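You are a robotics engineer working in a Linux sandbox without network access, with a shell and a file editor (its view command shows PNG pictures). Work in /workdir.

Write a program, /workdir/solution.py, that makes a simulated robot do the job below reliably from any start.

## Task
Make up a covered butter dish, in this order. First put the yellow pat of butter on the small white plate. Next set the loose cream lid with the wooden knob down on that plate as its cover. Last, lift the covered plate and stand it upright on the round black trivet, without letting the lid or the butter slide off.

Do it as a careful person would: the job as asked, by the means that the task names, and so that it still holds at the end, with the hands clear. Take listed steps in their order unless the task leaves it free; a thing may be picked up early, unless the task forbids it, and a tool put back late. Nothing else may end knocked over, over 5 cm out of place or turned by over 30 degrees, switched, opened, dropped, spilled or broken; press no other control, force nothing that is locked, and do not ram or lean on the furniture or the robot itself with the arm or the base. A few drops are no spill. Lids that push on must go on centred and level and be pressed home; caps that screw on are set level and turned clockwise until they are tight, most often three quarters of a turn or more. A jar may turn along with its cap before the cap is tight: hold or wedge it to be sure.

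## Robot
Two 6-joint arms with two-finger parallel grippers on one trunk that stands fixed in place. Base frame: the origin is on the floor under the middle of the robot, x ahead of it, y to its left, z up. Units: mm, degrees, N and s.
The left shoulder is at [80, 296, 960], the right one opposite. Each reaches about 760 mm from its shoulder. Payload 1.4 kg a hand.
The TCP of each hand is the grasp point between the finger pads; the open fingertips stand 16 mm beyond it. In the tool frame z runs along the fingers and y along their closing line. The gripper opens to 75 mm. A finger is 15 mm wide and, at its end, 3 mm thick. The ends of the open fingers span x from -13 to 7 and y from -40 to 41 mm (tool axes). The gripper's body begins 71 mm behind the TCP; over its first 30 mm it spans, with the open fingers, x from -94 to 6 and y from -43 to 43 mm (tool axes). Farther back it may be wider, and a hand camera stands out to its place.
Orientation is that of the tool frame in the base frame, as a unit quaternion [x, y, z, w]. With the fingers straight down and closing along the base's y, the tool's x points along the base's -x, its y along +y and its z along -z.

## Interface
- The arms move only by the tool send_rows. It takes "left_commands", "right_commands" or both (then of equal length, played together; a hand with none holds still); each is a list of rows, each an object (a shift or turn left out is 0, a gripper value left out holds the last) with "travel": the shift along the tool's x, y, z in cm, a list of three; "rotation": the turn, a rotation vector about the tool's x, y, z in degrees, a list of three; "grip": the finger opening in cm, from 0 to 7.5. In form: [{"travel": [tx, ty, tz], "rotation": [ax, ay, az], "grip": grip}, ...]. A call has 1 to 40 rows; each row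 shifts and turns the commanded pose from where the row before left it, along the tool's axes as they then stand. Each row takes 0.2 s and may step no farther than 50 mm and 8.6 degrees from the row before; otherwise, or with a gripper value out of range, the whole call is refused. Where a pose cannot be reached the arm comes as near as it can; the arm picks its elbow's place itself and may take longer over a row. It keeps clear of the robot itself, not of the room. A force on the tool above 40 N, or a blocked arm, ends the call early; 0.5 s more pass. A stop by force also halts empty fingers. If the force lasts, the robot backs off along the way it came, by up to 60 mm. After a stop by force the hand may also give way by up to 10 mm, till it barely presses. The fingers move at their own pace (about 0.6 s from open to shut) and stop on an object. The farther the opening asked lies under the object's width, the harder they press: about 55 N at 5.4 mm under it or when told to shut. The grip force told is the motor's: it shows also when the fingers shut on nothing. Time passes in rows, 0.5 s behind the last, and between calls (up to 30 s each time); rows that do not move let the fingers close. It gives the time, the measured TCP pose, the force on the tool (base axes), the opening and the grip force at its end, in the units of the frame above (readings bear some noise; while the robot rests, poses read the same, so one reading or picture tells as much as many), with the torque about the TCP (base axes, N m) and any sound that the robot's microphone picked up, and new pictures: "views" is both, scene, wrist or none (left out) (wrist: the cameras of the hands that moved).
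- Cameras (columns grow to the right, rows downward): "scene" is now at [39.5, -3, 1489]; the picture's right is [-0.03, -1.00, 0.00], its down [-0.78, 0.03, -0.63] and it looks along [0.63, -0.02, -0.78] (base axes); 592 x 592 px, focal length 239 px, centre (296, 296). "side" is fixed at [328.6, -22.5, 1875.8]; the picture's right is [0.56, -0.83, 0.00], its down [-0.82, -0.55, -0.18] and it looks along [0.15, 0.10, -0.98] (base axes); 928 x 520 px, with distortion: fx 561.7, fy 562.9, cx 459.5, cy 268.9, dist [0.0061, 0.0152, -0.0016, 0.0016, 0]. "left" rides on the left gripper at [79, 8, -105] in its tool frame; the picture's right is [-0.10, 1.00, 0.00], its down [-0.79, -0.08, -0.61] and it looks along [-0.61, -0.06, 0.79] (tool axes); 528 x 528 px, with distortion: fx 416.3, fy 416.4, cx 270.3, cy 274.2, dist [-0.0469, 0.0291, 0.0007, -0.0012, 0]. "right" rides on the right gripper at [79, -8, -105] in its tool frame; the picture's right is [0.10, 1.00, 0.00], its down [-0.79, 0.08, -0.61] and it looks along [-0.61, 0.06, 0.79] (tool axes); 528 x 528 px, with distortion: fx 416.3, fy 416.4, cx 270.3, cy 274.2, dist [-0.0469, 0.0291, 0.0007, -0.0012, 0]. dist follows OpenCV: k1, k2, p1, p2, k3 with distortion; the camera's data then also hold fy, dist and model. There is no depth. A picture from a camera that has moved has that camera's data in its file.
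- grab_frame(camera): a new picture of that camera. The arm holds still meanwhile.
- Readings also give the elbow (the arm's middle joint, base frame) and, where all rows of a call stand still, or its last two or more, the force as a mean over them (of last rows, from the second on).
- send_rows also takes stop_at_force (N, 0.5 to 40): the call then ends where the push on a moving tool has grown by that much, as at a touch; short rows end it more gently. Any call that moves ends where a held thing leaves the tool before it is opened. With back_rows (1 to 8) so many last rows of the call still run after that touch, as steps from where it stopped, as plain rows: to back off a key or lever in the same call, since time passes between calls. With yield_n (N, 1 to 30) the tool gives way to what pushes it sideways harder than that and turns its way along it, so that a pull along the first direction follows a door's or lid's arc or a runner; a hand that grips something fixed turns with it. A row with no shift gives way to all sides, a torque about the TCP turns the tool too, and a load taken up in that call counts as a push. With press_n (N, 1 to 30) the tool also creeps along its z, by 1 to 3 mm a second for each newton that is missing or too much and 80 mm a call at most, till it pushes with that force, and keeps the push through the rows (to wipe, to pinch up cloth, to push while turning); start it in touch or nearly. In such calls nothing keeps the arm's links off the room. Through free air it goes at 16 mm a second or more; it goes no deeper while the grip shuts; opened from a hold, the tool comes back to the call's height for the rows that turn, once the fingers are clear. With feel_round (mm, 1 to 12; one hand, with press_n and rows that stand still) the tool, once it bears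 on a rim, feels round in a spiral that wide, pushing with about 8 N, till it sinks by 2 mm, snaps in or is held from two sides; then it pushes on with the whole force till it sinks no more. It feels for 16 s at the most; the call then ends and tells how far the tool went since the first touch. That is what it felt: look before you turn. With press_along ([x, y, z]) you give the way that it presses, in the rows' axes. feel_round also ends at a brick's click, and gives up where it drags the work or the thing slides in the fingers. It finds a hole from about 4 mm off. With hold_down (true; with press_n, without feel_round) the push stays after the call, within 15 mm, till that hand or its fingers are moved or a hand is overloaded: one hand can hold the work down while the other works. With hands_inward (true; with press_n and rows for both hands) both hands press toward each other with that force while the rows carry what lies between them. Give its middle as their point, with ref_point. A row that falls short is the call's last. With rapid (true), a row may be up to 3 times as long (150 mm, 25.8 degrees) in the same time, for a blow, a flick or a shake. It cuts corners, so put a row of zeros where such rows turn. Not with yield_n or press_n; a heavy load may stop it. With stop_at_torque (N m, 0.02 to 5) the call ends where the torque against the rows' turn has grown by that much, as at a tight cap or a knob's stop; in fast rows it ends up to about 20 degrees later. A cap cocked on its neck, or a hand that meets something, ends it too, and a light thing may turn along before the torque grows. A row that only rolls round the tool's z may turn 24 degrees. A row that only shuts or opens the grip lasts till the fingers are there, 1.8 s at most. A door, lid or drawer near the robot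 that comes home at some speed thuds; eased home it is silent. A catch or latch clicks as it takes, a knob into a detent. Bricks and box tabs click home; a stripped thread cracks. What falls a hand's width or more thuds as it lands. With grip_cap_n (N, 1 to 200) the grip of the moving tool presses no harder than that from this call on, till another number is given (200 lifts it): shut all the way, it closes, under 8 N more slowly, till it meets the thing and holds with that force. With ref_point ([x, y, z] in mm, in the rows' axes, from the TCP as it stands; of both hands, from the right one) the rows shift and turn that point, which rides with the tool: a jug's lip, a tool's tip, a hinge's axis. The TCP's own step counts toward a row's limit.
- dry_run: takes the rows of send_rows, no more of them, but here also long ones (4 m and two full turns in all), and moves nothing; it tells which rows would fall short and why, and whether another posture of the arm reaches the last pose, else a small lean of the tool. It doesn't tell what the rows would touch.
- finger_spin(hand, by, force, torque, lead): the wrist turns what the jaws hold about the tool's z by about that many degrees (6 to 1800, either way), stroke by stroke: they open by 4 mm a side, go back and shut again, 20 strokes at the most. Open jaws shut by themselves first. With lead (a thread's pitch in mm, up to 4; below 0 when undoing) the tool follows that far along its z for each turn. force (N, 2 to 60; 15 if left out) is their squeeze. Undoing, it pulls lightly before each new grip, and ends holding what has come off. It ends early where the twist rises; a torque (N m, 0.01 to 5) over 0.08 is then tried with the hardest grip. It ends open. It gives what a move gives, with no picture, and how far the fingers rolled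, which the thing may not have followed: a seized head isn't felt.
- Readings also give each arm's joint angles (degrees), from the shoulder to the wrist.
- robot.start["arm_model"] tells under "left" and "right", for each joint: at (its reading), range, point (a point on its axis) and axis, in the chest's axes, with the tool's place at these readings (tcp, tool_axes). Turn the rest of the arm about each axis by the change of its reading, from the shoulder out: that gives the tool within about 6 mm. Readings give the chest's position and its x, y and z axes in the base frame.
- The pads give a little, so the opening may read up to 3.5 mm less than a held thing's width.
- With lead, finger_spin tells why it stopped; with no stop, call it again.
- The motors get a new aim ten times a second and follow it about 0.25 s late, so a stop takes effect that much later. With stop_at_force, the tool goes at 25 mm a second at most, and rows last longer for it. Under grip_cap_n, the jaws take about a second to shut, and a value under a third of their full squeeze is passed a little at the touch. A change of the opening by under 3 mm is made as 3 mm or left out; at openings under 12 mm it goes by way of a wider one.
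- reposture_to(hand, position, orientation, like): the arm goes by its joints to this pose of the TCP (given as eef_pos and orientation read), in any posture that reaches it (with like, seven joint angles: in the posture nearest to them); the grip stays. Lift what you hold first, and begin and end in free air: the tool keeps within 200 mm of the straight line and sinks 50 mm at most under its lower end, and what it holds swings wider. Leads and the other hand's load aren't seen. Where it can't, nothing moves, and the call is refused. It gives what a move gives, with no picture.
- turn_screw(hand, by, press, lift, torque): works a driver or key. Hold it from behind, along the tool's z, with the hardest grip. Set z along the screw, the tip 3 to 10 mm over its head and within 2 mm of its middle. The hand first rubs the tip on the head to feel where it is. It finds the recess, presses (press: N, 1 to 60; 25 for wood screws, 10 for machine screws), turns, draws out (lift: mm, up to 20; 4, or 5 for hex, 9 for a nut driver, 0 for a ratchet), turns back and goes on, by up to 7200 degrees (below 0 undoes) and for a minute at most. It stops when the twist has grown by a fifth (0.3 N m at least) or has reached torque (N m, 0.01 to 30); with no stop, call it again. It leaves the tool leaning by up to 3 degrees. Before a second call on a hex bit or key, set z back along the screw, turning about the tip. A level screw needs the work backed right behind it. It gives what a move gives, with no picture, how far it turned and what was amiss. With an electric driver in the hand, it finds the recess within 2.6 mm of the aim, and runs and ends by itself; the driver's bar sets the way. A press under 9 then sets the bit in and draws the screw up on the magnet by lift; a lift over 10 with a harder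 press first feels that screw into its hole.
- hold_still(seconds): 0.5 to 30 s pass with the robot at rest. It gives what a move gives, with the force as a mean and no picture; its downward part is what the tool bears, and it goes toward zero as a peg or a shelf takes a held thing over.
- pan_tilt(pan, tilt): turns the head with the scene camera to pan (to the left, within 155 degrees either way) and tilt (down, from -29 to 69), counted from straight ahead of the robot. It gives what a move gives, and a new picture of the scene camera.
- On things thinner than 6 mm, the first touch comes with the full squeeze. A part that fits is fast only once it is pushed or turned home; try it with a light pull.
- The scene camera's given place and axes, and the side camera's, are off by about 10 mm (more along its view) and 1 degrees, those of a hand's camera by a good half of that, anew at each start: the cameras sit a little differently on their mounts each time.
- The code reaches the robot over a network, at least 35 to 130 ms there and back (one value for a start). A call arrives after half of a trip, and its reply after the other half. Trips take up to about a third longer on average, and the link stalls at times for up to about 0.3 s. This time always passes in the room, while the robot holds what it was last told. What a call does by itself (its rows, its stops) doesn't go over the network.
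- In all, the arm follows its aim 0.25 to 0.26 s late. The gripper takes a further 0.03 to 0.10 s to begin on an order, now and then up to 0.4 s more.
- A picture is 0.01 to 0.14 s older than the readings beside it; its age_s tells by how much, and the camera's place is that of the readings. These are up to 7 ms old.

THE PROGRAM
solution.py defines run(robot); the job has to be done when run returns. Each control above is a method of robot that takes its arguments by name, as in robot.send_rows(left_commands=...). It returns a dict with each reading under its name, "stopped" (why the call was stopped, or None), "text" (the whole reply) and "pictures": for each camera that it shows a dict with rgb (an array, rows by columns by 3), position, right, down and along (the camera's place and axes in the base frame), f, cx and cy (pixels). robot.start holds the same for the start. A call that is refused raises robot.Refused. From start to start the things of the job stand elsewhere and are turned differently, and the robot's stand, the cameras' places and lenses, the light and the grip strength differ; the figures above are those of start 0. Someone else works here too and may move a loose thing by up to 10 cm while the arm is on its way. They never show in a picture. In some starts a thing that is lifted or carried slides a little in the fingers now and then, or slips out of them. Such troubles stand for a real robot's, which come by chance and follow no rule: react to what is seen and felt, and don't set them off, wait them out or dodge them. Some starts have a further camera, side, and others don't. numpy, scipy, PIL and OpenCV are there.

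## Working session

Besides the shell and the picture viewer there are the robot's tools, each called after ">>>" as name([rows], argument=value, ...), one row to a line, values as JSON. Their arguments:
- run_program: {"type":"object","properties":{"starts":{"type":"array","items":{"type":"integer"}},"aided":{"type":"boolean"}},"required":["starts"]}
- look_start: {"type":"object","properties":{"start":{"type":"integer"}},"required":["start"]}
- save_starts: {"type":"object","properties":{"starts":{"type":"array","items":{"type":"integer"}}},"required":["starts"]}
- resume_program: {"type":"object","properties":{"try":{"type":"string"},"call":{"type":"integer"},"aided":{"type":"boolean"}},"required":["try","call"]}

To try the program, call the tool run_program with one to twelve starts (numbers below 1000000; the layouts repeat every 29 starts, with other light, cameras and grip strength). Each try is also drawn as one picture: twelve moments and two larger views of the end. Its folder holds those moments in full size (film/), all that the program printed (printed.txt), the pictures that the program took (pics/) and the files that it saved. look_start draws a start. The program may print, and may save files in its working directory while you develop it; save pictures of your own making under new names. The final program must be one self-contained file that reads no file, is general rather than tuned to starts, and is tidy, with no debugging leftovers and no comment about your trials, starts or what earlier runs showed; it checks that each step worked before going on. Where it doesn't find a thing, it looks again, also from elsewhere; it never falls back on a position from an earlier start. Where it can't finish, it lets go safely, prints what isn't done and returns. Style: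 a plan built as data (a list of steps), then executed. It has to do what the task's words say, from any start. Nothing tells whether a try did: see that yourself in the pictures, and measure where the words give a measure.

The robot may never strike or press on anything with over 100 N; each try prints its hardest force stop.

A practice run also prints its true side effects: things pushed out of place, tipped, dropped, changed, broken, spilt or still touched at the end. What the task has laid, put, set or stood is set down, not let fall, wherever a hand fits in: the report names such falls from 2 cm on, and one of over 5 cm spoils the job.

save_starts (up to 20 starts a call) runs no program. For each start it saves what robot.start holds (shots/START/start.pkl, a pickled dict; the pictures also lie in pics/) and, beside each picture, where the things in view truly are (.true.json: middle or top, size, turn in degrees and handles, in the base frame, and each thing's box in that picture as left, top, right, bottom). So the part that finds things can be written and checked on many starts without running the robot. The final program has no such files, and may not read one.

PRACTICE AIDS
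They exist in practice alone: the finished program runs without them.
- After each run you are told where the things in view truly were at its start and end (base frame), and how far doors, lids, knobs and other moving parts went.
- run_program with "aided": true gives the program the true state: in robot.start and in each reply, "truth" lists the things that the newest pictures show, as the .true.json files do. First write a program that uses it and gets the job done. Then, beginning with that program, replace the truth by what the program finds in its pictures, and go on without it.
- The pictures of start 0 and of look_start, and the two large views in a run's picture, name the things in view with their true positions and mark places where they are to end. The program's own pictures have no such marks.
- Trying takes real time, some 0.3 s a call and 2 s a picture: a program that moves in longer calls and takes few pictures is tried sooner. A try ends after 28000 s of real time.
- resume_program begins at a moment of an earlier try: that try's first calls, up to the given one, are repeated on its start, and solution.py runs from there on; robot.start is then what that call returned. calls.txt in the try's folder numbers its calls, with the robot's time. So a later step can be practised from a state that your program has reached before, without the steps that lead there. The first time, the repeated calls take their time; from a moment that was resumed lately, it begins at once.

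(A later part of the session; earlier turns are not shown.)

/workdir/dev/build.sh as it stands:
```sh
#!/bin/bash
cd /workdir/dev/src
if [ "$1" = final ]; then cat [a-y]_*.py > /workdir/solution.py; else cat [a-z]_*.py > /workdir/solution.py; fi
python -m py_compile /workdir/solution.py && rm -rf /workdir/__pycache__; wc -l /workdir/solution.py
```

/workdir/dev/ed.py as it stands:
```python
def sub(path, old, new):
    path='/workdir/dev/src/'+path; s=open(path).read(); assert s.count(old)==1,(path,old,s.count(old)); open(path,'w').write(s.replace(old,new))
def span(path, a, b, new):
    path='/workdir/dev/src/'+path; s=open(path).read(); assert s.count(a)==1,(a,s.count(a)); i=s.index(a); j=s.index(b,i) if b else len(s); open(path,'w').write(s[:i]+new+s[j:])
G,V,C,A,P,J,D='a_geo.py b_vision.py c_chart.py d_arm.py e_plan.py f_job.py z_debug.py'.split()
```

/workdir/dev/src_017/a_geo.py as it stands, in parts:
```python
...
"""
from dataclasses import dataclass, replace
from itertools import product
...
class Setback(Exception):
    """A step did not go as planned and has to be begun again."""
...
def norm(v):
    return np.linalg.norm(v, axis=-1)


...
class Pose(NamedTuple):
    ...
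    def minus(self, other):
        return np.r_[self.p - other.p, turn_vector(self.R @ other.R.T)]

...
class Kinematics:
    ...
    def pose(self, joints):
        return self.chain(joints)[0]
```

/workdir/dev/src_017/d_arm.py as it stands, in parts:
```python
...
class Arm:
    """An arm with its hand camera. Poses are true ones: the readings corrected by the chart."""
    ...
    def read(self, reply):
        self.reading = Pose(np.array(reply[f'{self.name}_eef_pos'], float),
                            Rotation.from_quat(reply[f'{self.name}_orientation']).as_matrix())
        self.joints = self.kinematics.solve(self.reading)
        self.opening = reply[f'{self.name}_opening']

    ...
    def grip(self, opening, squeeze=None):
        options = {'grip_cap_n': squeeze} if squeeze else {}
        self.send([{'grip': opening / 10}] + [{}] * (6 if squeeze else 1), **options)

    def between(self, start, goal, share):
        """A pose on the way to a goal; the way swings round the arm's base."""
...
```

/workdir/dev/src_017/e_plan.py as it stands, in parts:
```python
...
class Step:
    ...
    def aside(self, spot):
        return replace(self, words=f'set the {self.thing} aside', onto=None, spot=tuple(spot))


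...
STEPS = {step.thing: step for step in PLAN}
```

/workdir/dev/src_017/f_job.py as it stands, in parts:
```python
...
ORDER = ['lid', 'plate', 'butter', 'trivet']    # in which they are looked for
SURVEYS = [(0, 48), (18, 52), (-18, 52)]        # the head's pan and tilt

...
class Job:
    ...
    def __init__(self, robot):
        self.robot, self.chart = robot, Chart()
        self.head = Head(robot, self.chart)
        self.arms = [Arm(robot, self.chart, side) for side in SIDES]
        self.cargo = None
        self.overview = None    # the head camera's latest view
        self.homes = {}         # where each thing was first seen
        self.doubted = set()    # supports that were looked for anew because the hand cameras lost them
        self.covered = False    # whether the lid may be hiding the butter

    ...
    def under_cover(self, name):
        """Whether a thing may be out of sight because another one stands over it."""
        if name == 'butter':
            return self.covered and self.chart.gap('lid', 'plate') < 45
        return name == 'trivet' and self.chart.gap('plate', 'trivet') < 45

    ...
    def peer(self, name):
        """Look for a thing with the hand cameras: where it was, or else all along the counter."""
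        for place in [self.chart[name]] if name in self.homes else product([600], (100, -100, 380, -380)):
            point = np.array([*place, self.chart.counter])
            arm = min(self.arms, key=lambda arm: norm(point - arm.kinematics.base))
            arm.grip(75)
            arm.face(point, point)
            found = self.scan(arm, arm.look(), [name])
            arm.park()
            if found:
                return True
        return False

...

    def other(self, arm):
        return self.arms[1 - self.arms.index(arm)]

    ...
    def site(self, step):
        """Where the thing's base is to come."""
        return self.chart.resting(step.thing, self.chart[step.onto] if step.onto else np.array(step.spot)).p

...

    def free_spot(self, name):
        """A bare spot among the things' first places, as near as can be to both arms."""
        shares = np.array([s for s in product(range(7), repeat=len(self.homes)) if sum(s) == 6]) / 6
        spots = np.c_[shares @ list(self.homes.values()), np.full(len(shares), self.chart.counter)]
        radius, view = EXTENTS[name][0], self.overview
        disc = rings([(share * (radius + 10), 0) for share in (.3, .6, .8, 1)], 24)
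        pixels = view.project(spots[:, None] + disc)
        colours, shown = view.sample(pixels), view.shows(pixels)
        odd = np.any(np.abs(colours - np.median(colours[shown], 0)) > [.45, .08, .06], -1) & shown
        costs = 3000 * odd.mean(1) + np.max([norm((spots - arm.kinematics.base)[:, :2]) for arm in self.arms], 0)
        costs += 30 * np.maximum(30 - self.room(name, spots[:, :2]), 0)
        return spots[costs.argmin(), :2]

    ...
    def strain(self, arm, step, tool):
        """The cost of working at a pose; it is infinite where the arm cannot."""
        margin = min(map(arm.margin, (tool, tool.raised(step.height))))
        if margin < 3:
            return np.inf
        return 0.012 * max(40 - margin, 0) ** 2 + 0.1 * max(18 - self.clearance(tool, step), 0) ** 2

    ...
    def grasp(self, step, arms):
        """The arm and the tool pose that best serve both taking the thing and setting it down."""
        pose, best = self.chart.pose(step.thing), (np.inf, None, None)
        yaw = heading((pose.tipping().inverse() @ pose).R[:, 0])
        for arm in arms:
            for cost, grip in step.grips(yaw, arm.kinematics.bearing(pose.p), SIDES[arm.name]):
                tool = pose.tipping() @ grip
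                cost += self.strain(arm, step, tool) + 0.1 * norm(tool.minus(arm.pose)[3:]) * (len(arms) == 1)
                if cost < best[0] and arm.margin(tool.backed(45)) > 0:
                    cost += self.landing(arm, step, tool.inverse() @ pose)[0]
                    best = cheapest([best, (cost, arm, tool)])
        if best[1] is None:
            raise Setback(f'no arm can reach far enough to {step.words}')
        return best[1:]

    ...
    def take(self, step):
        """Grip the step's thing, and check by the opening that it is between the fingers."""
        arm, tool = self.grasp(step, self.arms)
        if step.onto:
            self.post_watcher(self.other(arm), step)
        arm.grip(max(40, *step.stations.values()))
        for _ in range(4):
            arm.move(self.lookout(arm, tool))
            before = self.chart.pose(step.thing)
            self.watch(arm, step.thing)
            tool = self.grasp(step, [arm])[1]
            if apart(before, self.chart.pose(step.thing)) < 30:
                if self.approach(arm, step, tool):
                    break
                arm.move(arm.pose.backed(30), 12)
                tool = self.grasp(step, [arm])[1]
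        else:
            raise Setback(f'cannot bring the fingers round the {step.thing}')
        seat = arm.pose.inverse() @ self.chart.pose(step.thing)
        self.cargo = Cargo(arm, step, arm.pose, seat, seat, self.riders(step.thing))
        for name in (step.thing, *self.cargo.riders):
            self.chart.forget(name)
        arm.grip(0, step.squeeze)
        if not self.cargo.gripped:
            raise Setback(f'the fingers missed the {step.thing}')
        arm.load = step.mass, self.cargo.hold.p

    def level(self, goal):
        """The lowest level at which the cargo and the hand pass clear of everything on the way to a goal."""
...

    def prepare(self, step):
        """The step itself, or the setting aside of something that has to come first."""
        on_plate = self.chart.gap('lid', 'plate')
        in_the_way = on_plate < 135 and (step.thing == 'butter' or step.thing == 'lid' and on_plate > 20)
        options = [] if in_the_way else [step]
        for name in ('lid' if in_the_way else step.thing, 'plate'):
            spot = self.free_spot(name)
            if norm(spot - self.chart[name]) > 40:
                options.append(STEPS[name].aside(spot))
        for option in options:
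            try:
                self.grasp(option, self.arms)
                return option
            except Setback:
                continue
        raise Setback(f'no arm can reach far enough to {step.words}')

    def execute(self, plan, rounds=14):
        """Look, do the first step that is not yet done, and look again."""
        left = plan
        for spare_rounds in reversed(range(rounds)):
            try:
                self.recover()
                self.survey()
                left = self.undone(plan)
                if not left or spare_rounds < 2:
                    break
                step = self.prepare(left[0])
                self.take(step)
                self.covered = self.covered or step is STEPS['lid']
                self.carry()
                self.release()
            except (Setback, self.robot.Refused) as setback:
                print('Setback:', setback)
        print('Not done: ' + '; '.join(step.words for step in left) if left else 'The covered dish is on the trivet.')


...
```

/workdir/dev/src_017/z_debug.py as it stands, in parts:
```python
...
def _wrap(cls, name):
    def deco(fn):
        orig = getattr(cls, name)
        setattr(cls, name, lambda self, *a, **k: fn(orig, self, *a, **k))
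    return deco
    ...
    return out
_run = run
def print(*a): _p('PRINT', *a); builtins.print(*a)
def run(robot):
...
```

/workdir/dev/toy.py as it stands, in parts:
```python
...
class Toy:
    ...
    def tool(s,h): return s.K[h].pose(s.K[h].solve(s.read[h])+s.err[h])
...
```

```bash
cd /workdir/dev; cat > p4.py <<'E'
from ed import *
sub(G,"from dataclasses import","from collections import Counter\nfrom dataclasses import")
sub(J,"""SURVEYS = [""","""OVER_BUTTER, OVER_PLATE = 100, 135              # a lid this near the plate's middle may lie over these
SURVEYS = [""")
sub(J,"""        self.covered = False    #""","""        self.tries = Counter()  # of each arm since the last good grip
        self.covered = False    #""")
sub(J,"self.covered and self.chart.gap('lid', 'plate') < 45","self.covered and self.chart.gap('lid', 'plate') < OVER_BUTTER")
sub(J,'''    def free_spot(self, name):
        """A bare spot among the things' first places, as near as can be to both arms."""''','''    def free_spot(self, name, arms):
        """A bare spot among the things' first places, as near as can be to the given arms."""''')
sub(J,"[:, :2]) for arm in self.arms], 0)","[:, :2]) for arm in arms], 0)")
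sub(J,"""                cost += self.strain(arm, step, tool) + 0.1 * norm(tool.minus(arm.pose)[3:]) * (len(arms) == 1)
""","""                cost += self.strain(arm, step, tool)
                cost += 0.1 * norm(tool.minus(arm.pose)[3:]) if len(arms) == 1 else 25 * self.tries[arm]
""")
sub(J,"""        arm, tool = self.grasp(step, self.arms)
        if step.onto:""","""        arm, tool = self.grasp(step, self.arms)
        self.tries[arm] += 1
        if step.onto:""")
sub(J,"""        arm.load = step.mass, self.cargo.hold.p
""","""        arm.load = step.mass, self.cargo.hold.p
        self.tries.clear()
""")
sub(J,"""            arm = min(self.arms, key=lambda arm: norm(point - arm.kinematics.base))
""","""            arm = self.nearer(point)
""")
sub(J,"""    def other(self, arm):
""","""    def nearer(self, point):
        return min(self.arms, key=lambda arm: norm(point - arm.kinematics.base))

    def other(self, arm):
""")
span(J,"    def prepare(self, step):","    def execute(",'''    def detours(self, names, arms):
        """Steps that set one of the things aside, near the given arms."""
        spots = [(name, self.free_spot(name, arms)) for name in names]
        return [STEPS[name].aside(spot) for name, spot in spots if norm(spot - self.chart[name]) > 40]

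    def prepare(self, step):
        """The step itself, or what has to come first: clearing the plate, or bringing a thing within reach."""
        gap = self.chart.gap('lid', 'plate')
        if step.thing == 'butter' and gap < OVER_PLATE or step.thing == 'lid' and 20 < gap < OVER_BUTTER:
            arm = self.nearer(self.chart.pose('lid').p)
            options = self.detours(['lid'], [arm]) + self.detours(['lid'], [self.other(arm)])
        else:
            options = [step] + self.detours([step.thing, 'plate'], self.arms)
        for option in options:
            try:
                self.grasp(option, self.arms)
                return option
            except Setback:
                continue
        raise Setback(f'no arm can reach far enough to {step.words}')

''')
sub(D,"_run = run\n",'''_DROPS = {}
exec(open('/workdir/dev/drops.txt').read()) if 0 else None
#DROPS
@_wrap(Job, 'carry')
def _(orig, self):
    key = [tuple(int(x) for x in (t.get('top') or t['centre'])[:2]) for t in self.robot.start.get('truth') or [] if t['name'] == 'trivet']
    c = self.cargo; thing, dist = _DROPS.get(key[0] if key else None, (None, 0))
    if thing != c.step.thing or not c.step.onto: return orig(self)
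    arm = c.arm
    def move(goal, *a, **k):
        far = lambda tool: norm(((tool @ c.hold).p - self.site(c.step))[:2])
        if far(goal) > dist: return Arm.move(arm, goal, *a, **k)
        del _DROPS[key[0]]
        Arm.move(arm, next(p for p in (arm.between(arm.pose, goal, s) for s in np.linspace(0, 1, 50)) if far(p) <= dist), *a, **k)
        arm.grip(min(arm.opening + 24, 75)); raise Setback('HARNESS let go')
    arm.move = move
    try: orig(self)
    finally: del arm.move
_run = run
''')
sub(D,"exec(open('/workdir/dev/drops.txt').read()) if 0 else None\n#DROPS\n","_DROPS = {(770,17):('lid',119),(756,-30):('lid',95),(811,105):('lid',70),(770,-135):('lid',48),(699,155):('lid',28),(738,-18):('butter',75),(745,-78):('butter',55),(675,-111):('plate',105)} #DROPS\n")
E
python p4.py && ./build.sh; awk 'length>120{print FILENAME": "FNR": "length}' src/[a-y]_*.py; grep -E '^(7|10|2) ' toys.txt | xargs -P2 -L1 python toy.py 2>&1 | grep -v 'The covered' | cut -c1-200
```

```text
1389 /workdir/solution.py
2 {'move_plate': (50, 70, 200)} calls 136 ['moved plate', 'butter fell -5', 'lid fell -2', 'plate fell -7'] gaps [7, 3, 4] held False
Setback: the left arm was stopped: left the tool
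7 {'slip_lid': 90} calls 163 ['butter fell -2', 'lid fell 42', 'lid fell -4', 'plate fell -8'] gaps [1, 3, 6] held False
Setback: the right arm was stopped: left the tool
10 {'slip_lid': 150} calls 209 ['butter fell -2', 'lid fell 32', 'lid fell -4', 'lid fell -3', 'plate fell -7'] gaps [2, 3, 8] held False
```

>>> run_program(starts=[26,1,3,8,13,6,12,11], aided=true)

```text
start 26: the program ran to its end; ended at 244 s after 168 calls; force stops 0; side effects: none; picture: runs/020_start26/film.png
truly, at the start (base frame, mm): butter pat middle [641.0, -198.0, 921.0]; butter plate top [521.0, 15.0, 916.0], turned 90.0 degrees; lid middle [540.0, 207.0, 932.0], turned -90.0 degrees; side plate middle [521.0, 15.0, 920.0], turned 90.0 degrees; trivet top [770.0, 17.0, 928.0], turned 145.0 degrees; oven mode dial middle [374.0, -412.0, 817.0], turned to 0.0 degrees (shut 0.0, open 270.0); front left hob knob middle [538.0, -478.0, 924.0], turned to 0.0 degrees (shut 0.0, open 180.0); cherry pie middle [585.0, 457.0, 939.0], turned -90.0 degrees; back left hob knob middle [538.0, -568.0, 924.0], turned to 0.0 degrees (shut 0.0, open 180.0); baking unit top drawer middle [631.0, 190.0, 744.0], slid to 0.0 (shut 0.0, open 420.0); back right hob knob middle [538.0, -658.0, 924.0], turned to 0.0 degrees (shut 0.0, open 180.0)
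truly, at the end (base frame, mm): butter pat middle [766.0, 19.0, 945.0]; butter plate top [762.0, 18.0, 934.0], turned 100.0 degrees; lid middle [765.0, 21.0, 963.0], turned -100.0 degrees; side plate middle [762.0, 18.0, 938.0], turned 100.0 degrees; trivet top [770.0, 17.0, 928.0], turned 145.0 degrees; oven mode dial middle [374.0, -412.0, 817.0], turned to 0.0 degrees (shut 0.0, open 270.0); front left hob knob middle [538.0, -478.0, 924.0], turned to 0.0 degrees (shut 0.0, open 180.0); back left hob knob middle [538.0, -568.0, 924.0], turned to 0.0 degrees (shut 0.0, open 180.0); cherry pie middle [585.0, 457.0, 939.0], turned -90.0 degrees; white pie dish middle [585.0, 457.0, 932.0], turned -90.0 degrees; back right hob knob middle [538.0, -658.0, 924.0], turned to 0.0 degrees (shut 0.0, open 180.0); oven temperature dial middle [374.0, -752.0, 817.0], turned to 0.0 degrees (shut 0.0, open 260.0); pastry strip middle [486.0, 784.0, 916.0]; front right hob knob middle [538.0, -748.0, 924.0], turned to 0.0 degrees (shut 0.0, open 180.0); pastry strip middle [533.0, 783.0, 916.0]
truly, parts that move: oven mode dial turns from 0 (shut) to 270 (open) degrees: 0 at the start, 0 to 0 on the way, 0 at the end; front left hob knob turns from 0 (shut) to 180 (open) degrees: 0 at the start, 0 to 0 on the way, 0 at the end; back left hob knob turns from 0 (shut) to 180 (open) degrees: 0 at the start, 0 to 0 on the way, 0 at the end; baking unit top drawer slides from 0 (shut) to 420 (open) mm: 0 at the start, 0 to 0 on the way, 0 at the end; back right hob knob turns from 0 (shut) to 180 (open) degrees: 0 at the start, 0 to 0 on the way, 0 at the end; oven temperature dial turns from 0 (shut) to 260 (open) degrees: 0 at the start, 0 to 0 on the way, 0 at the end; front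 right hob knob turns from 0 (shut) to 180 (open) degrees: 0 at the start, 0 to 0 on the way, 0 at the end
Setback: HARNESS let go
The covered dish is on the trivet.

start 1: the program ran to its end; ended at 336 s after 225 calls; force stops 0; side effects: none; picture: runs/020_start1/film.png
truly, at the start (base frame, mm): butter pat middle [517.0, -190.0, 921.0]; butter plate top [461.0, -23.0, 916.0], turned -179.0 degrees; lid middle [489.0, 170.0, 932.0], turned -90.0 degrees; side plate middle [461.0, -23.0, 920.0], turned -179.0 degrees; trivet top [756.0, -30.0, 928.0], turned 9.0 degrees; oven mode dial middle [374.0, -512.0, 817.0], turned to 0.0 degrees (shut 0.0, open 270.0); white pie dish middle [534.0, 420.0, 932.0], turned -90.0 degrees; cherry pie middle [534.0, 420.0, 939.0], turned -90.0 degrees; front left hob knob middle [538.0, -578.0, 924.0], turned to 0.0 degrees (shut 0.0, open 180.0); baking unit top drawer middle [631.0, 90.0, 744.0], slid to 0.0 (shut 0.0, open 420.0); back left hob knob middle [538.0, -668.0, 924.0], turned to 0.0 degrees (shut 0.0, open 180.0)
truly, at the end (base frame, mm): butter pat middle [752.0, -30.0, 945.0]; butter plate top [749.0, -28.0, 934.0], turned 168.0 degrees; lid middle [749.0, -27.0, 964.0], turned -126.0 degrees; side plate middle [749.0, -28.0, 938.0], turned 168.0 degrees; trivet top [756.0, -30.0, 928.0], turned 9.0 degrees; oven mode dial middle [374.0, -512.0, 817.0], turned to 0.0 degrees (shut 0.0, open 270.0); cherry pie middle [534.0, 420.0, 939.0], turned -90.0 degrees; white pie dish middle [534.0, 420.0, 932.0], turned -90.0 degrees; front left hob knob middle [538.0, -578.0, 924.0], turned to 0.0 degrees (shut 0.0, open 180.0); pastry strip middle [435.0, 747.0, 916.0]; back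 left hob knob middle [538.0, -668.0, 924.0], turned to 0.0 degrees (shut 0.0, open 180.0); pastry strip middle [482.0, 746.0, 916.0]; pastry strip middle [526.0, 750.0, 916.0]; back right hob knob middle [538.0, -758.0, 924.0], turned to 0.0 degrees (shut 0.0, open 180.0)
truly, parts that move: oven mode dial turns from 0 (shut) to 270 (open) degrees: 0 at the start, 0 to 0 on the way, 0 at the end; front left hob knob turns from 0 (shut) to 180 (open) degrees: 0 at the start, 0 to 0 on the way, 0 at the end; baking unit top drawer slides from 0 (shut) to 420 (open) mm: 0 at the start, 0 to 0 on the way, 0 at the end; back left hob knob turns from 0 (shut) to 180 (open) degrees: 0 at the start, 0 to 0 on the way, 0 at the end; back right hob knob turns from 0 (shut) to 180 (open) degrees: 0 at the start, 0 to 0 on the way, 0 at the end
Setback: the left arm was stopped: stopped in row 7 (left hand): the held thing left the tool; the commanded pose is now the measured one
Setback: HARNESS let go
Setback: the left arm was stopped: stopped in row 7 (left hand): the held thing left the tool; the commanded pose is now the measured one
The covered dish is on the trivet.

start 3: the program ran to its end; ended at 339 s after 229 calls; force stops 0; side effects: none; picture: runs/020_start3/film.png
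truly, at the start (base frame, mm): butter pat middle [445.0, -145.0, 921.0]; butter plate top [440.0, 77.0, 916.0], turned -137.0 degrees; lid middle [494.0, 270.0, 932.0], turned -90.0 degrees; side plate middle [440.0, 77.0, 920.0], turned -137.0 degrees; trivet top [811.0, 105.0, 928.0], turned 10.0 degrees; oven mode dial middle [274.0, -412.0, 817.0], turned to 0.0 degrees (shut 0.0, open 270.0); front left hob knob middle [438.0, -478.0, 924.0], turned to 0.0 degrees (shut 0.0, open 180.0); back left hob knob middle [438.0, -568.0, 924.0], turned to 0.0 degrees (shut 0.0, open 180.0); back right hob knob middle [438.0, -658.0, 924.0], turned to 0.0 degrees (shut 0.0, open 180.0); cherry pie middle [539.0, 520.0, 939.0], turned -90.0 degrees; white pie dish middle [539.0, 520.0, 932.0], turned -90.0 degrees; baking unit top drawer middle [531.0, 190.0, 744.0], slid to 0.0 (shut 0.0, open 420.0); hob grate middle [674.0, -434.0, 931.0], turned -90.0 degrees
truly, at the end (base frame, mm): butter pat middle [799.0, 103.0, 945.0]; butter plate top [804.0, 101.0, 934.0], turned -123.0 degrees; lid middle [800.0, 109.0, 964.0], turned -103.0 degrees; side plate middle [804.0, 101.0, 938.0], turned -123.0 degrees; trivet top [811.0, 105.0, 928.0], turned 9.0 degrees; oven mode dial middle [274.0, -412.0, 817.0], turned to 0.0 degrees (shut 0.0, open 270.0); front left hob knob middle [438.0, -478.0, 924.0], turned to 0.0 degrees (shut 0.0, open 180.0); back left hob knob middle [438.0, -568.0, 924.0], turned to 0.0 degrees (shut 0.0, open 180.0); back right hob knob middle [438.0, -658.0, 924.0], turned to 0.0 degrees (shut 0.0, open 180.0); cherry pie middle [539.0, 520.0, 939.0], turned -90.0 degrees; white pie dish middle [539.0, 520.0, 932.0], turned -90.0 degrees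; oven temperature dial middle [274.0, -752.0, 817.0], turned to 0.0 degrees (shut 0.0, open 260.0); front right hob knob middle [438.0, -748.0, 924.0], turned to 0.0 degrees (shut 0.0, open 180.0); hob grate middle [674.0, -434.0, 931.0], turned -90.0 degrees; pastry strip middle [440.0, 847.0, 916.0]
truly, parts that move: oven mode dial turns from 0 (shut) to 270 (open) degrees: 0 at the start, 0 to 0 on the way, 0 at the end; front left hob knob turns from 0 (shut) to 180 (open) degrees: 0 at the start, 0 to 0 on the way, 0 at the end; back left hob knob turns from 0 (shut) to 180 (open) degrees: 0 at the start, 0 to 0 on the way, 0 at the end; back right hob knob turns from 0 (shut) to 180 (open) degrees: 0 at the start, 0 to 0 on the way, 0 at the end; baking unit top drawer slides from 0 (shut) to 420 (open) mm: 0 at the start, 0 to 0 on the way, 0 at the end; oven temperature dial turns from 0 (shut) to 260 (open) degrees: 0 at the start, 0 to 0 on the way, 0 at the end; front right hob knob turns from 0 (shut) to 180 (open) degrees: 0 at the start, 0 to 0 on the way, 0 at the end
Setback: HARNESS let go
Setback: the left arm was stopped: stopped in row 6 (left hand): the held thing left the tool; the commanded pose is now the measured one
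The covered dish is on the trivet.

start 8: the program ran to its end; ended at 290 s after 203 calls; force stops 0; side effects: none; picture: runs/020_start8/film.png
truly, at the start (base frame, mm): butter pat middle [537.0, -361.0, 921.0]; butter plate top [499.0, -183.0, 916.0], turned -62.0 degrees; lid middle [568.0, 20.0, 932.0], turned -90.0 degrees; side plate middle [499.0, -183.0, 920.0], turned -62.0 degrees; trivet top [770.0, -135.0, 928.0], turned -172.0 degrees; oven mode dial middle [324.0, -662.0, 817.0], turned to 0.0 degrees (shut 0.0, open 270.0); front left hob knob middle [488.0, -728.0, 924.0], turned to 0.0 degrees (shut 0.0, open 180.0); white pie dish middle [613.0, 270.0, 932.0], turned -90.0 degrees; cherry pie middle [613.0, 270.0, 939.0], turned -90.0 degrees; back left hob knob middle [488.0, -818.0, 924.0], turned to 0.0 degrees (shut 0.0, open 180.0); back right hob knob middle [488.0, -908.0, 924.0], turned to 0.0 degrees (shut 0.0, open 180.0); pastry strip middle [514.0, 597.0, 916.0]; pastry strip middle [561.0, 596.0, 916.0]; oven door middle [353.0, -832.0, 530.0], turned to -0.0 degrees (shut 0.0, open 88.0); baking unit top drawer middle [581.0, -60.0, 744.0], slid to 0.0 (shut 0.0, open 420.0)
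truly, at the end (base frame, mm): butter pat middle [761.0, -128.0, 945.0]; butter plate top [764.0, -131.0, 934.0], turned -63.0 degrees; lid middle [762.0, -130.0, 963.0], turned -105.0 degrees; side plate middle [764.0, -131.0, 938.0], turned -63.0 degrees; trivet top [770.0, -135.0, 928.0], turned -172.0 degrees; oven mode dial middle [324.0, -662.0, 817.0], turned to 0.0 degrees (shut 0.0, open 270.0); pastry strip middle [514.0, 597.0, 916.0]; pastry strip middle [561.0, 596.0, 916.0]; front left hob knob middle [488.0, -728.0, 924.0], turned to 0.0 degrees (shut 0.0, open 180.0); pastry strip middle [605.0, 600.0, 916.0]; cherry pie middle [613.0, 270.0, 939.0], turned -90.0 degrees; white pie dish middle [613.0, 270.0, 932.0], turned -90.0 degrees; pastry strip middle [654.0, 597.0, 916.0]
truly, parts that move: oven mode dial turns from 0 (shut) to 270 (open) degrees: 0 at the start, 0 to 0 on the way, 0 at the end; front left hob knob turns from 0 (shut) to 180 (open) degrees: 0 at the start, 0 to 0 on the way, 0 at the end; back left hob knob turns from 0 (shut) to 180 (open) degrees: 0 at the start, 0 to 0 on the way, 0 at the end; back right hob knob turns from 0 (shut) to 180 (open) degrees: 0 at the start, 0 to 0 on the way, 0 at the end; oven door turns from 0 (shut) to 88 (open) degrees: -0 at the start, -0 to -0 on the way, -0 at the end; baking unit top drawer slides from 0 (shut) to 420 (open) mm: 0 at the start, 0 to 0 on the way, 0 at the end
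Setback: HARNESS let go
The covered dish is on the trivet.

start 13: the program ran to its end; ended at 284 s after 203 calls; force stops 0; side effects: none; picture: runs/020_start13/film.png
truly, at the start (base frame, mm): butter pat middle [489.0, -130.0, 921.0]; butter plate top [442.0, 97.0, 916.0], turned 83.0 degrees; lid middle [490.0, 353.0, 932.0], turned -90.0 degrees; side plate middle [442.0, 97.0, 920.0], turned 83.0 degrees; trivet top [699.0, 155.0, 928.0], turned 18.0 degrees; oven mode dial middle [324.0, -362.0, 817.0], turned to 0.0 degrees (shut 0.0, open 270.0); front left hob knob middle [488.0, -428.0, 924.0], turned to 0.0 degrees (shut 0.0, open 180.0); baking unit top drawer middle [581.0, 240.0, 744.0], slid to 0.0 (shut 0.0, open 420.0); back left hob knob middle [488.0, -518.0, 924.0], turned to 0.0 degrees (shut 0.0, open 180.0); trivet middle [699.0, 155.0, 919.0], turned 18.0 degrees; back right hob knob middle [488.0, -608.0, 924.0], turned to 0.0 degrees (shut 0.0, open 180.0); cherry pie middle [535.0, 603.0, 939.0], turned -90.0 degrees
truly, at the end (base frame, mm): butter pat middle [688.0, 155.0, 945.0]; butter plate top [693.0, 154.0, 934.0], turned 99.0 degrees; lid middle [692.0, 156.0, 963.0], turned -107.0 degrees; side plate middle [693.0, 154.0, 938.0], turned 99.0 degrees; trivet top [699.0, 155.0, 928.0], turned 18.0 degrees; oven mode dial middle [324.0, -362.0, 817.0], turned to 0.0 degrees (shut 0.0, open 270.0); front left hob knob middle [488.0, -428.0, 924.0], turned to 0.0 degrees (shut 0.0, open 180.0); back left hob knob middle [488.0, -518.0, 924.0], turned to 0.0 degrees (shut 0.0, open 180.0); back right hob knob middle [488.0, -608.0, 924.0], turned to 0.0 degrees (shut 0.0, open 180.0); cherry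 pie middle [535.0, 603.0, 939.0], turned -90.0 degrees; oven temperature dial middle [324.0, -702.0, 817.0], turned to 0.0 degrees (shut 0.0, open 260.0); white pie dish middle [535.0, 603.0, 932.0], turned -90.0 degrees; front right hob knob middle [488.0, -698.0, 924.0], turned to 0.0 degrees (shut 0.0, open 180.0)
truly, parts that move: oven mode dial turns from 0 (shut) to 270 (open) degrees: 0 at the start, 0 to 0 on the way, 0 at the end; front left hob knob turns from 0 (shut) to 180 (open) degrees: 0 at the start, 0 to 0 on the way, 0 at the end; baking unit top drawer slides from 0 (shut) to 420 (open) mm: 0 at the start, 0 to 0 on the way, 0 at the end; back left hob knob turns from 0 (shut) to 180 (open) degrees: 0 at the start, 0 to 0 on the way, 0 at the end; back right hob knob turns from 0 (shut) to 180 (open) degrees: 0 at the start, 0 to 0 on the way, 0 at the end; oven temperature dial turns from 0 (shut) to 260 (open) degrees: 0 at the start, 0 to 0 on the way, 0 at the end; front right hob knob turns from 0 (shut) to 180 (open) degrees: 0 at the start, 0 to 0 on the way, 0 at the end
Setback: HARNESS let go
The covered dish is on the trivet.

start 6: the program ran to its end; ended at 501 s after 263 calls; force stops 0; side effects: none; picture: runs/020_start6/film.png
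truly, at the start (base frame, mm): butter pat middle [461.0, -151.0, 921.0]; butter plate top [440.0, 28.0, 916.0], turned -28.0 degrees; lid middle [462.0, 270.0, 932.0], turned -90.0 degrees; side plate middle [440.0, 28.0, 920.0], turned -28.0 degrees; trivet top [738.0, -18.0, 928.0], turned 138.0 degrees; oven mode dial middle [324.0, -412.0, 817.0], turned to 0.0 degrees (shut 0.0, open 270.0); front left hob knob middle [488.0, -478.0, 924.0], turned to 0.0 degrees (shut 0.0, open 180.0); baking unit top drawer middle [581.0, 190.0, 744.0], slid to 0.0 (shut 0.0, open 420.0); cherry pie middle [507.0, 520.0, 939.0], turned -90.0 degrees; back left hob knob middle [488.0, -568.0, 924.0], turned to 0.0 degrees (shut 0.0, open 180.0)
truly, at the end (base frame, mm): butter pat middle [740.0, -21.0, 946.0]; butter plate top [736.0, -19.0, 934.0], turned -46.0 degrees; lid middle [738.0, -25.0, 966.0], turned -138.0 degrees; side plate middle [736.0, -19.0, 938.0], turned -46.0 degrees; trivet top [738.0, -18.0, 928.0], turned 138.0 degrees; oven mode dial middle [324.0, -412.0, 817.0], turned to 0.0 degrees (shut 0.0, open 270.0); front left hob knob middle [488.0, -478.0, 924.0], turned to 0.0 degrees (shut 0.0, open 180.0); back left hob knob middle [488.0, -568.0, 924.0], turned to 0.0 degrees (shut 0.0, open 180.0); cherry pie middle [507.0, 520.0, 939.0], turned -90.0 degrees; white pie dish middle [507.0, 520.0, 932.0], turned -90.0 degrees; back right hob knob middle [488.0, -658.0, 924.0], turned to 0.0 degrees (shut 0.0, open 180.0); oven temperature dial middle [324.0, -752.0, 817.0], turned to 0.0 degrees (shut 0.0, open 260.0); front right hob knob middle [488.0, -748.0, 924.0], turned to 0.0 degrees (shut 0.0, open 180.0)
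truly, parts that move: oven mode dial turns from 0 (shut) to 270 (open) degrees: 0 at the start, 0 to 0 on the way, 0 at the end; front left hob knob turns from 0 (shut) to 180 (open) degrees: 0 at the start, 0 to 0 on the way, 0 at the end; baking unit top drawer slides from 0 (shut) to 420 (open) mm: 0 at the start, 0 to 0 on the way, 0 at the end; back left hob knob turns from 0 (shut) to 180 (open) degrees: 0 at the start, 0 to 0 on the way, 0 at the end; back right hob knob turns from 0 (shut) to 180 (open) degrees: 0 at the start, 0 to 0 on the way, 0 at the end; front right hob knob turns from 0 (shut) to 180 (open) degrees: 0 at the start, 0 to 0 on the way, 0 at the end; oven temperature dial turns from 0 (shut) to 260 (open) degrees: 0 at the start, 0 to 0 on the way, 0 at the end
Setback: HARNESS let go
Setback: the butter is not where it was
Setback: the butter is not where it was
Setback: the butter is not where it was
Setback: the butter is not where it was
Setback: the butter is not where it was
Setback: the butter is not where it was
Setback: the butter is not where it was
The covered dish is on the trivet.

start 12: the program ran to its end; ended at 392 s after 255 calls; force stops 0; side effects: none; picture: runs/020_start12/film.png
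truly, at the start (base frame, mm): butter pat middle [573.0, -176.0, 921.0]; butter plate top [428.0, 16.0, 916.0], turned -24.0 degrees; lid middle [530.0, 220.0, 932.0], turned -90.0 degrees; side plate middle [428.0, 16.0, 920.0], turned -24.0 degrees; trivet top [745.0, -78.0, 928.0], turned 19.0 degrees; oven mode dial middle [324.0, -462.0, 817.0], turned to 0.0 degrees (shut 0.0, open 270.0); baking unit top drawer middle [581.0, 140.0, 744.0], slid to 0.0 (shut 0.0, open 420.0); front left hob knob middle [488.0, -528.0, 924.0], turned to 0.0 degrees (shut 0.0, open 180.0); cherry pie middle [575.0, 470.0, 939.0], turned -90.0 degrees; back left hob knob middle [488.0, -618.0, 924.0], turned to 0.0 degrees (shut 0.0, open 180.0)
truly, at the end (base frame, mm): butter pat middle [761.0, -70.0, 945.0]; butter plate top [734.0, -81.0, 934.0], turned -31.0 degrees; lid middle [736.0, -78.0, 962.0], turned -141.0 degrees; side plate middle [734.0, -81.0, 938.0], turned -31.0 degrees; trivet top [745.0, -78.0, 928.0], turned 19.0 degrees; oven mode dial middle [324.0, -462.0, 817.0], turned to 0.0 degrees (shut 0.0, open 270.0); front left hob knob middle [488.0, -528.0, 924.0], turned to 0.0 degrees (shut 0.0, open 180.0); back left hob knob middle [488.0, -618.0, 924.0], turned to 0.0 degrees (shut 0.0, open 180.0); cherry pie middle [575.0, 470.0, 939.0], turned -90.0 degrees; white pie dish middle [575.0, 470.0, 932.0], turned -90.0 degrees; back right hob knob middle [488.0, -708.0, 924.0], turned to 0.0 degrees (shut 0.0, open 180.0); oven temperature dial middle [324.0, -802.0, 817.0], turned to 0.0 degrees (shut 0.0, open 260.0); pastry strip middle [475.0, 797.0, 916.0]; front right hob knob middle [488.0, -798.0, 924.0], turned to 0.0 degrees (shut 0.0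, open 180.0)
truly, parts that move: oven mode dial turns from 0 (shut) to 270 (open) degrees: 0 at the start, 0 to 0 on the way, 0 at the end; baking unit top drawer slides from 0 (shut) to 420 (open) mm: 0 at the start, 0 to 0 on the way, 0 at the end; front left hob knob turns from 0 (shut) to 180 (open) degrees: 0 at the start, 0 to 0 on the way, 0 at the end; back left hob knob turns from 0 (shut) to 180 (open) degrees: 0 at the start, 0 to 0 on the way, 0 at the end; back right hob knob turns from 0 (shut) to 180 (open) degrees: 0 at the start, 0 to 0 on the way, 0 at the end; front right hob knob turns from 0 (shut) to 180 (open) degrees: 0 at the start, 0 to 0 on the way, 0 at the end; oven temperature dial turns from 0 (shut) to 260 (open) degrees: 0 at the start, 0 to 0 on the way, 0 at the end
Setback: HARNESS let go
Setback: the right arm was stopped: stopped in row 6 (right hand): the held thing left the tool; the commanded pose is now the measured one
The covered dish is on the trivet.

start 11: the program ran to its end; ended at 330 s after 174 calls; force stops 0; side effects: none; picture: runs/020_start11/film.png
truly, at the start (base frame, mm): butter pat middle [460.0, -260.0, 921.0]; butter plate top [464.0, -62.0, 916.0], turned -92.0 degrees; lid middle [463.0, 170.0, 932.0], turned -90.0 degrees; side plate middle [464.0, -62.0, 920.0], turned -92.0 degrees; trivet top [675.0, -111.0, 928.0], turned -11.0 degrees; oven mode dial middle [374.0, -512.0, 817.0], turned to 0.0 degrees (shut 0.0, open 270.0); white pie dish middle [508.0, 420.0, 932.0], turned -90.0 degrees; cherry pie middle [509.0, 421.0, 939.0], turned -90.0 degrees; front left hob knob middle [538.0, -578.0, 924.0], turned to 0.0 degrees (shut 0.0, open 180.0); baking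 unit top drawer middle [631.0, 90.0, 744.0], slid to 0.0 (shut 0.0, open 420.0); trivet middle [675.0, -111.0, 919.0], turned -11.0 degrees; back left hob knob middle [538.0, -668.0, 924.0], turned to 0.0 degrees (shut 0.0, open 180.0)
truly, at the end (base frame, mm): butter pat middle [565.0, -102.0, 939.0]; butter plate top [571.0, -103.0, 929.0], turned -89.0 degrees; lid middle [554.0, -99.0, 955.0], turned -109.0 degrees; side plate middle [570.0, -103.0, 933.0], turned -89.0 degrees; trivet top [675.0, -111.0, 928.0], turned -11.0 degrees; oven mode dial middle [374.0, -512.0, 817.0], turned to 0.0 degrees (shut 0.0, open 270.0); cherry pie middle [510.0, 422.0, 939.0], turned -87.0 degrees; white pie dish middle [508.0, 420.0, 932.0], turned -90.0 degrees; front left hob knob middle [538.0, -578.0, 924.0], turned to 0.0 degrees (shut 0.0, open 180.0); pastry strip middle [409.0, 747.0, 916.0]; pastry strip middle [456.0, 746.0, 916.0]; back left hob knob middle [538.0, -668.0, 924.0], turned to 0.0 degrees (shut 0.0, open 180.0); pastry strip middle [500.0, 750.0, 916.0]; pastry strip middle [549.0, 747.0, 916.0]; back right hob knob middle [538.0, -758.0, 924.0], turned to 0.0 degrees (shut 0.0, open 180.0)
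truly, parts that move: oven mode dial turns from 0 (shut) to 270 (open) degrees: 0 at the start, 0 to 0 on the way, 0 at the end; front left hob knob turns from 0 (shut) to 180 (open) degrees: 0 at the start, 0 to 0 on the way, 0 at the end; baking unit top drawer slides from 0 (shut) to 420 (open) mm: 0 at the start, 0 to 0 on the way, 0 at the end; back left hob knob turns from 0 (shut) to 180 (open) degrees: 0 at the start, 0 to 0 on the way, 0 at the end; back right hob knob turns from 0 (shut) to 180 (open) degrees: 0 at the start, 0 to 0 on the way, 0 at the end
Setback: HARNESS let go
Setback: the lid is not where it was
Setback: the lid is not where it was
Setback: the lid is not where it was
Setback: the lid is not where it was
Setback: the lid is not where it was
Setback: the lid is not where it was
Setback: the lid is not where it was
Setback: the lid is not where it was
Setback: the lid is not where it was
Not done: cover the plate with the lid; stand the covered plate on the trivet
```

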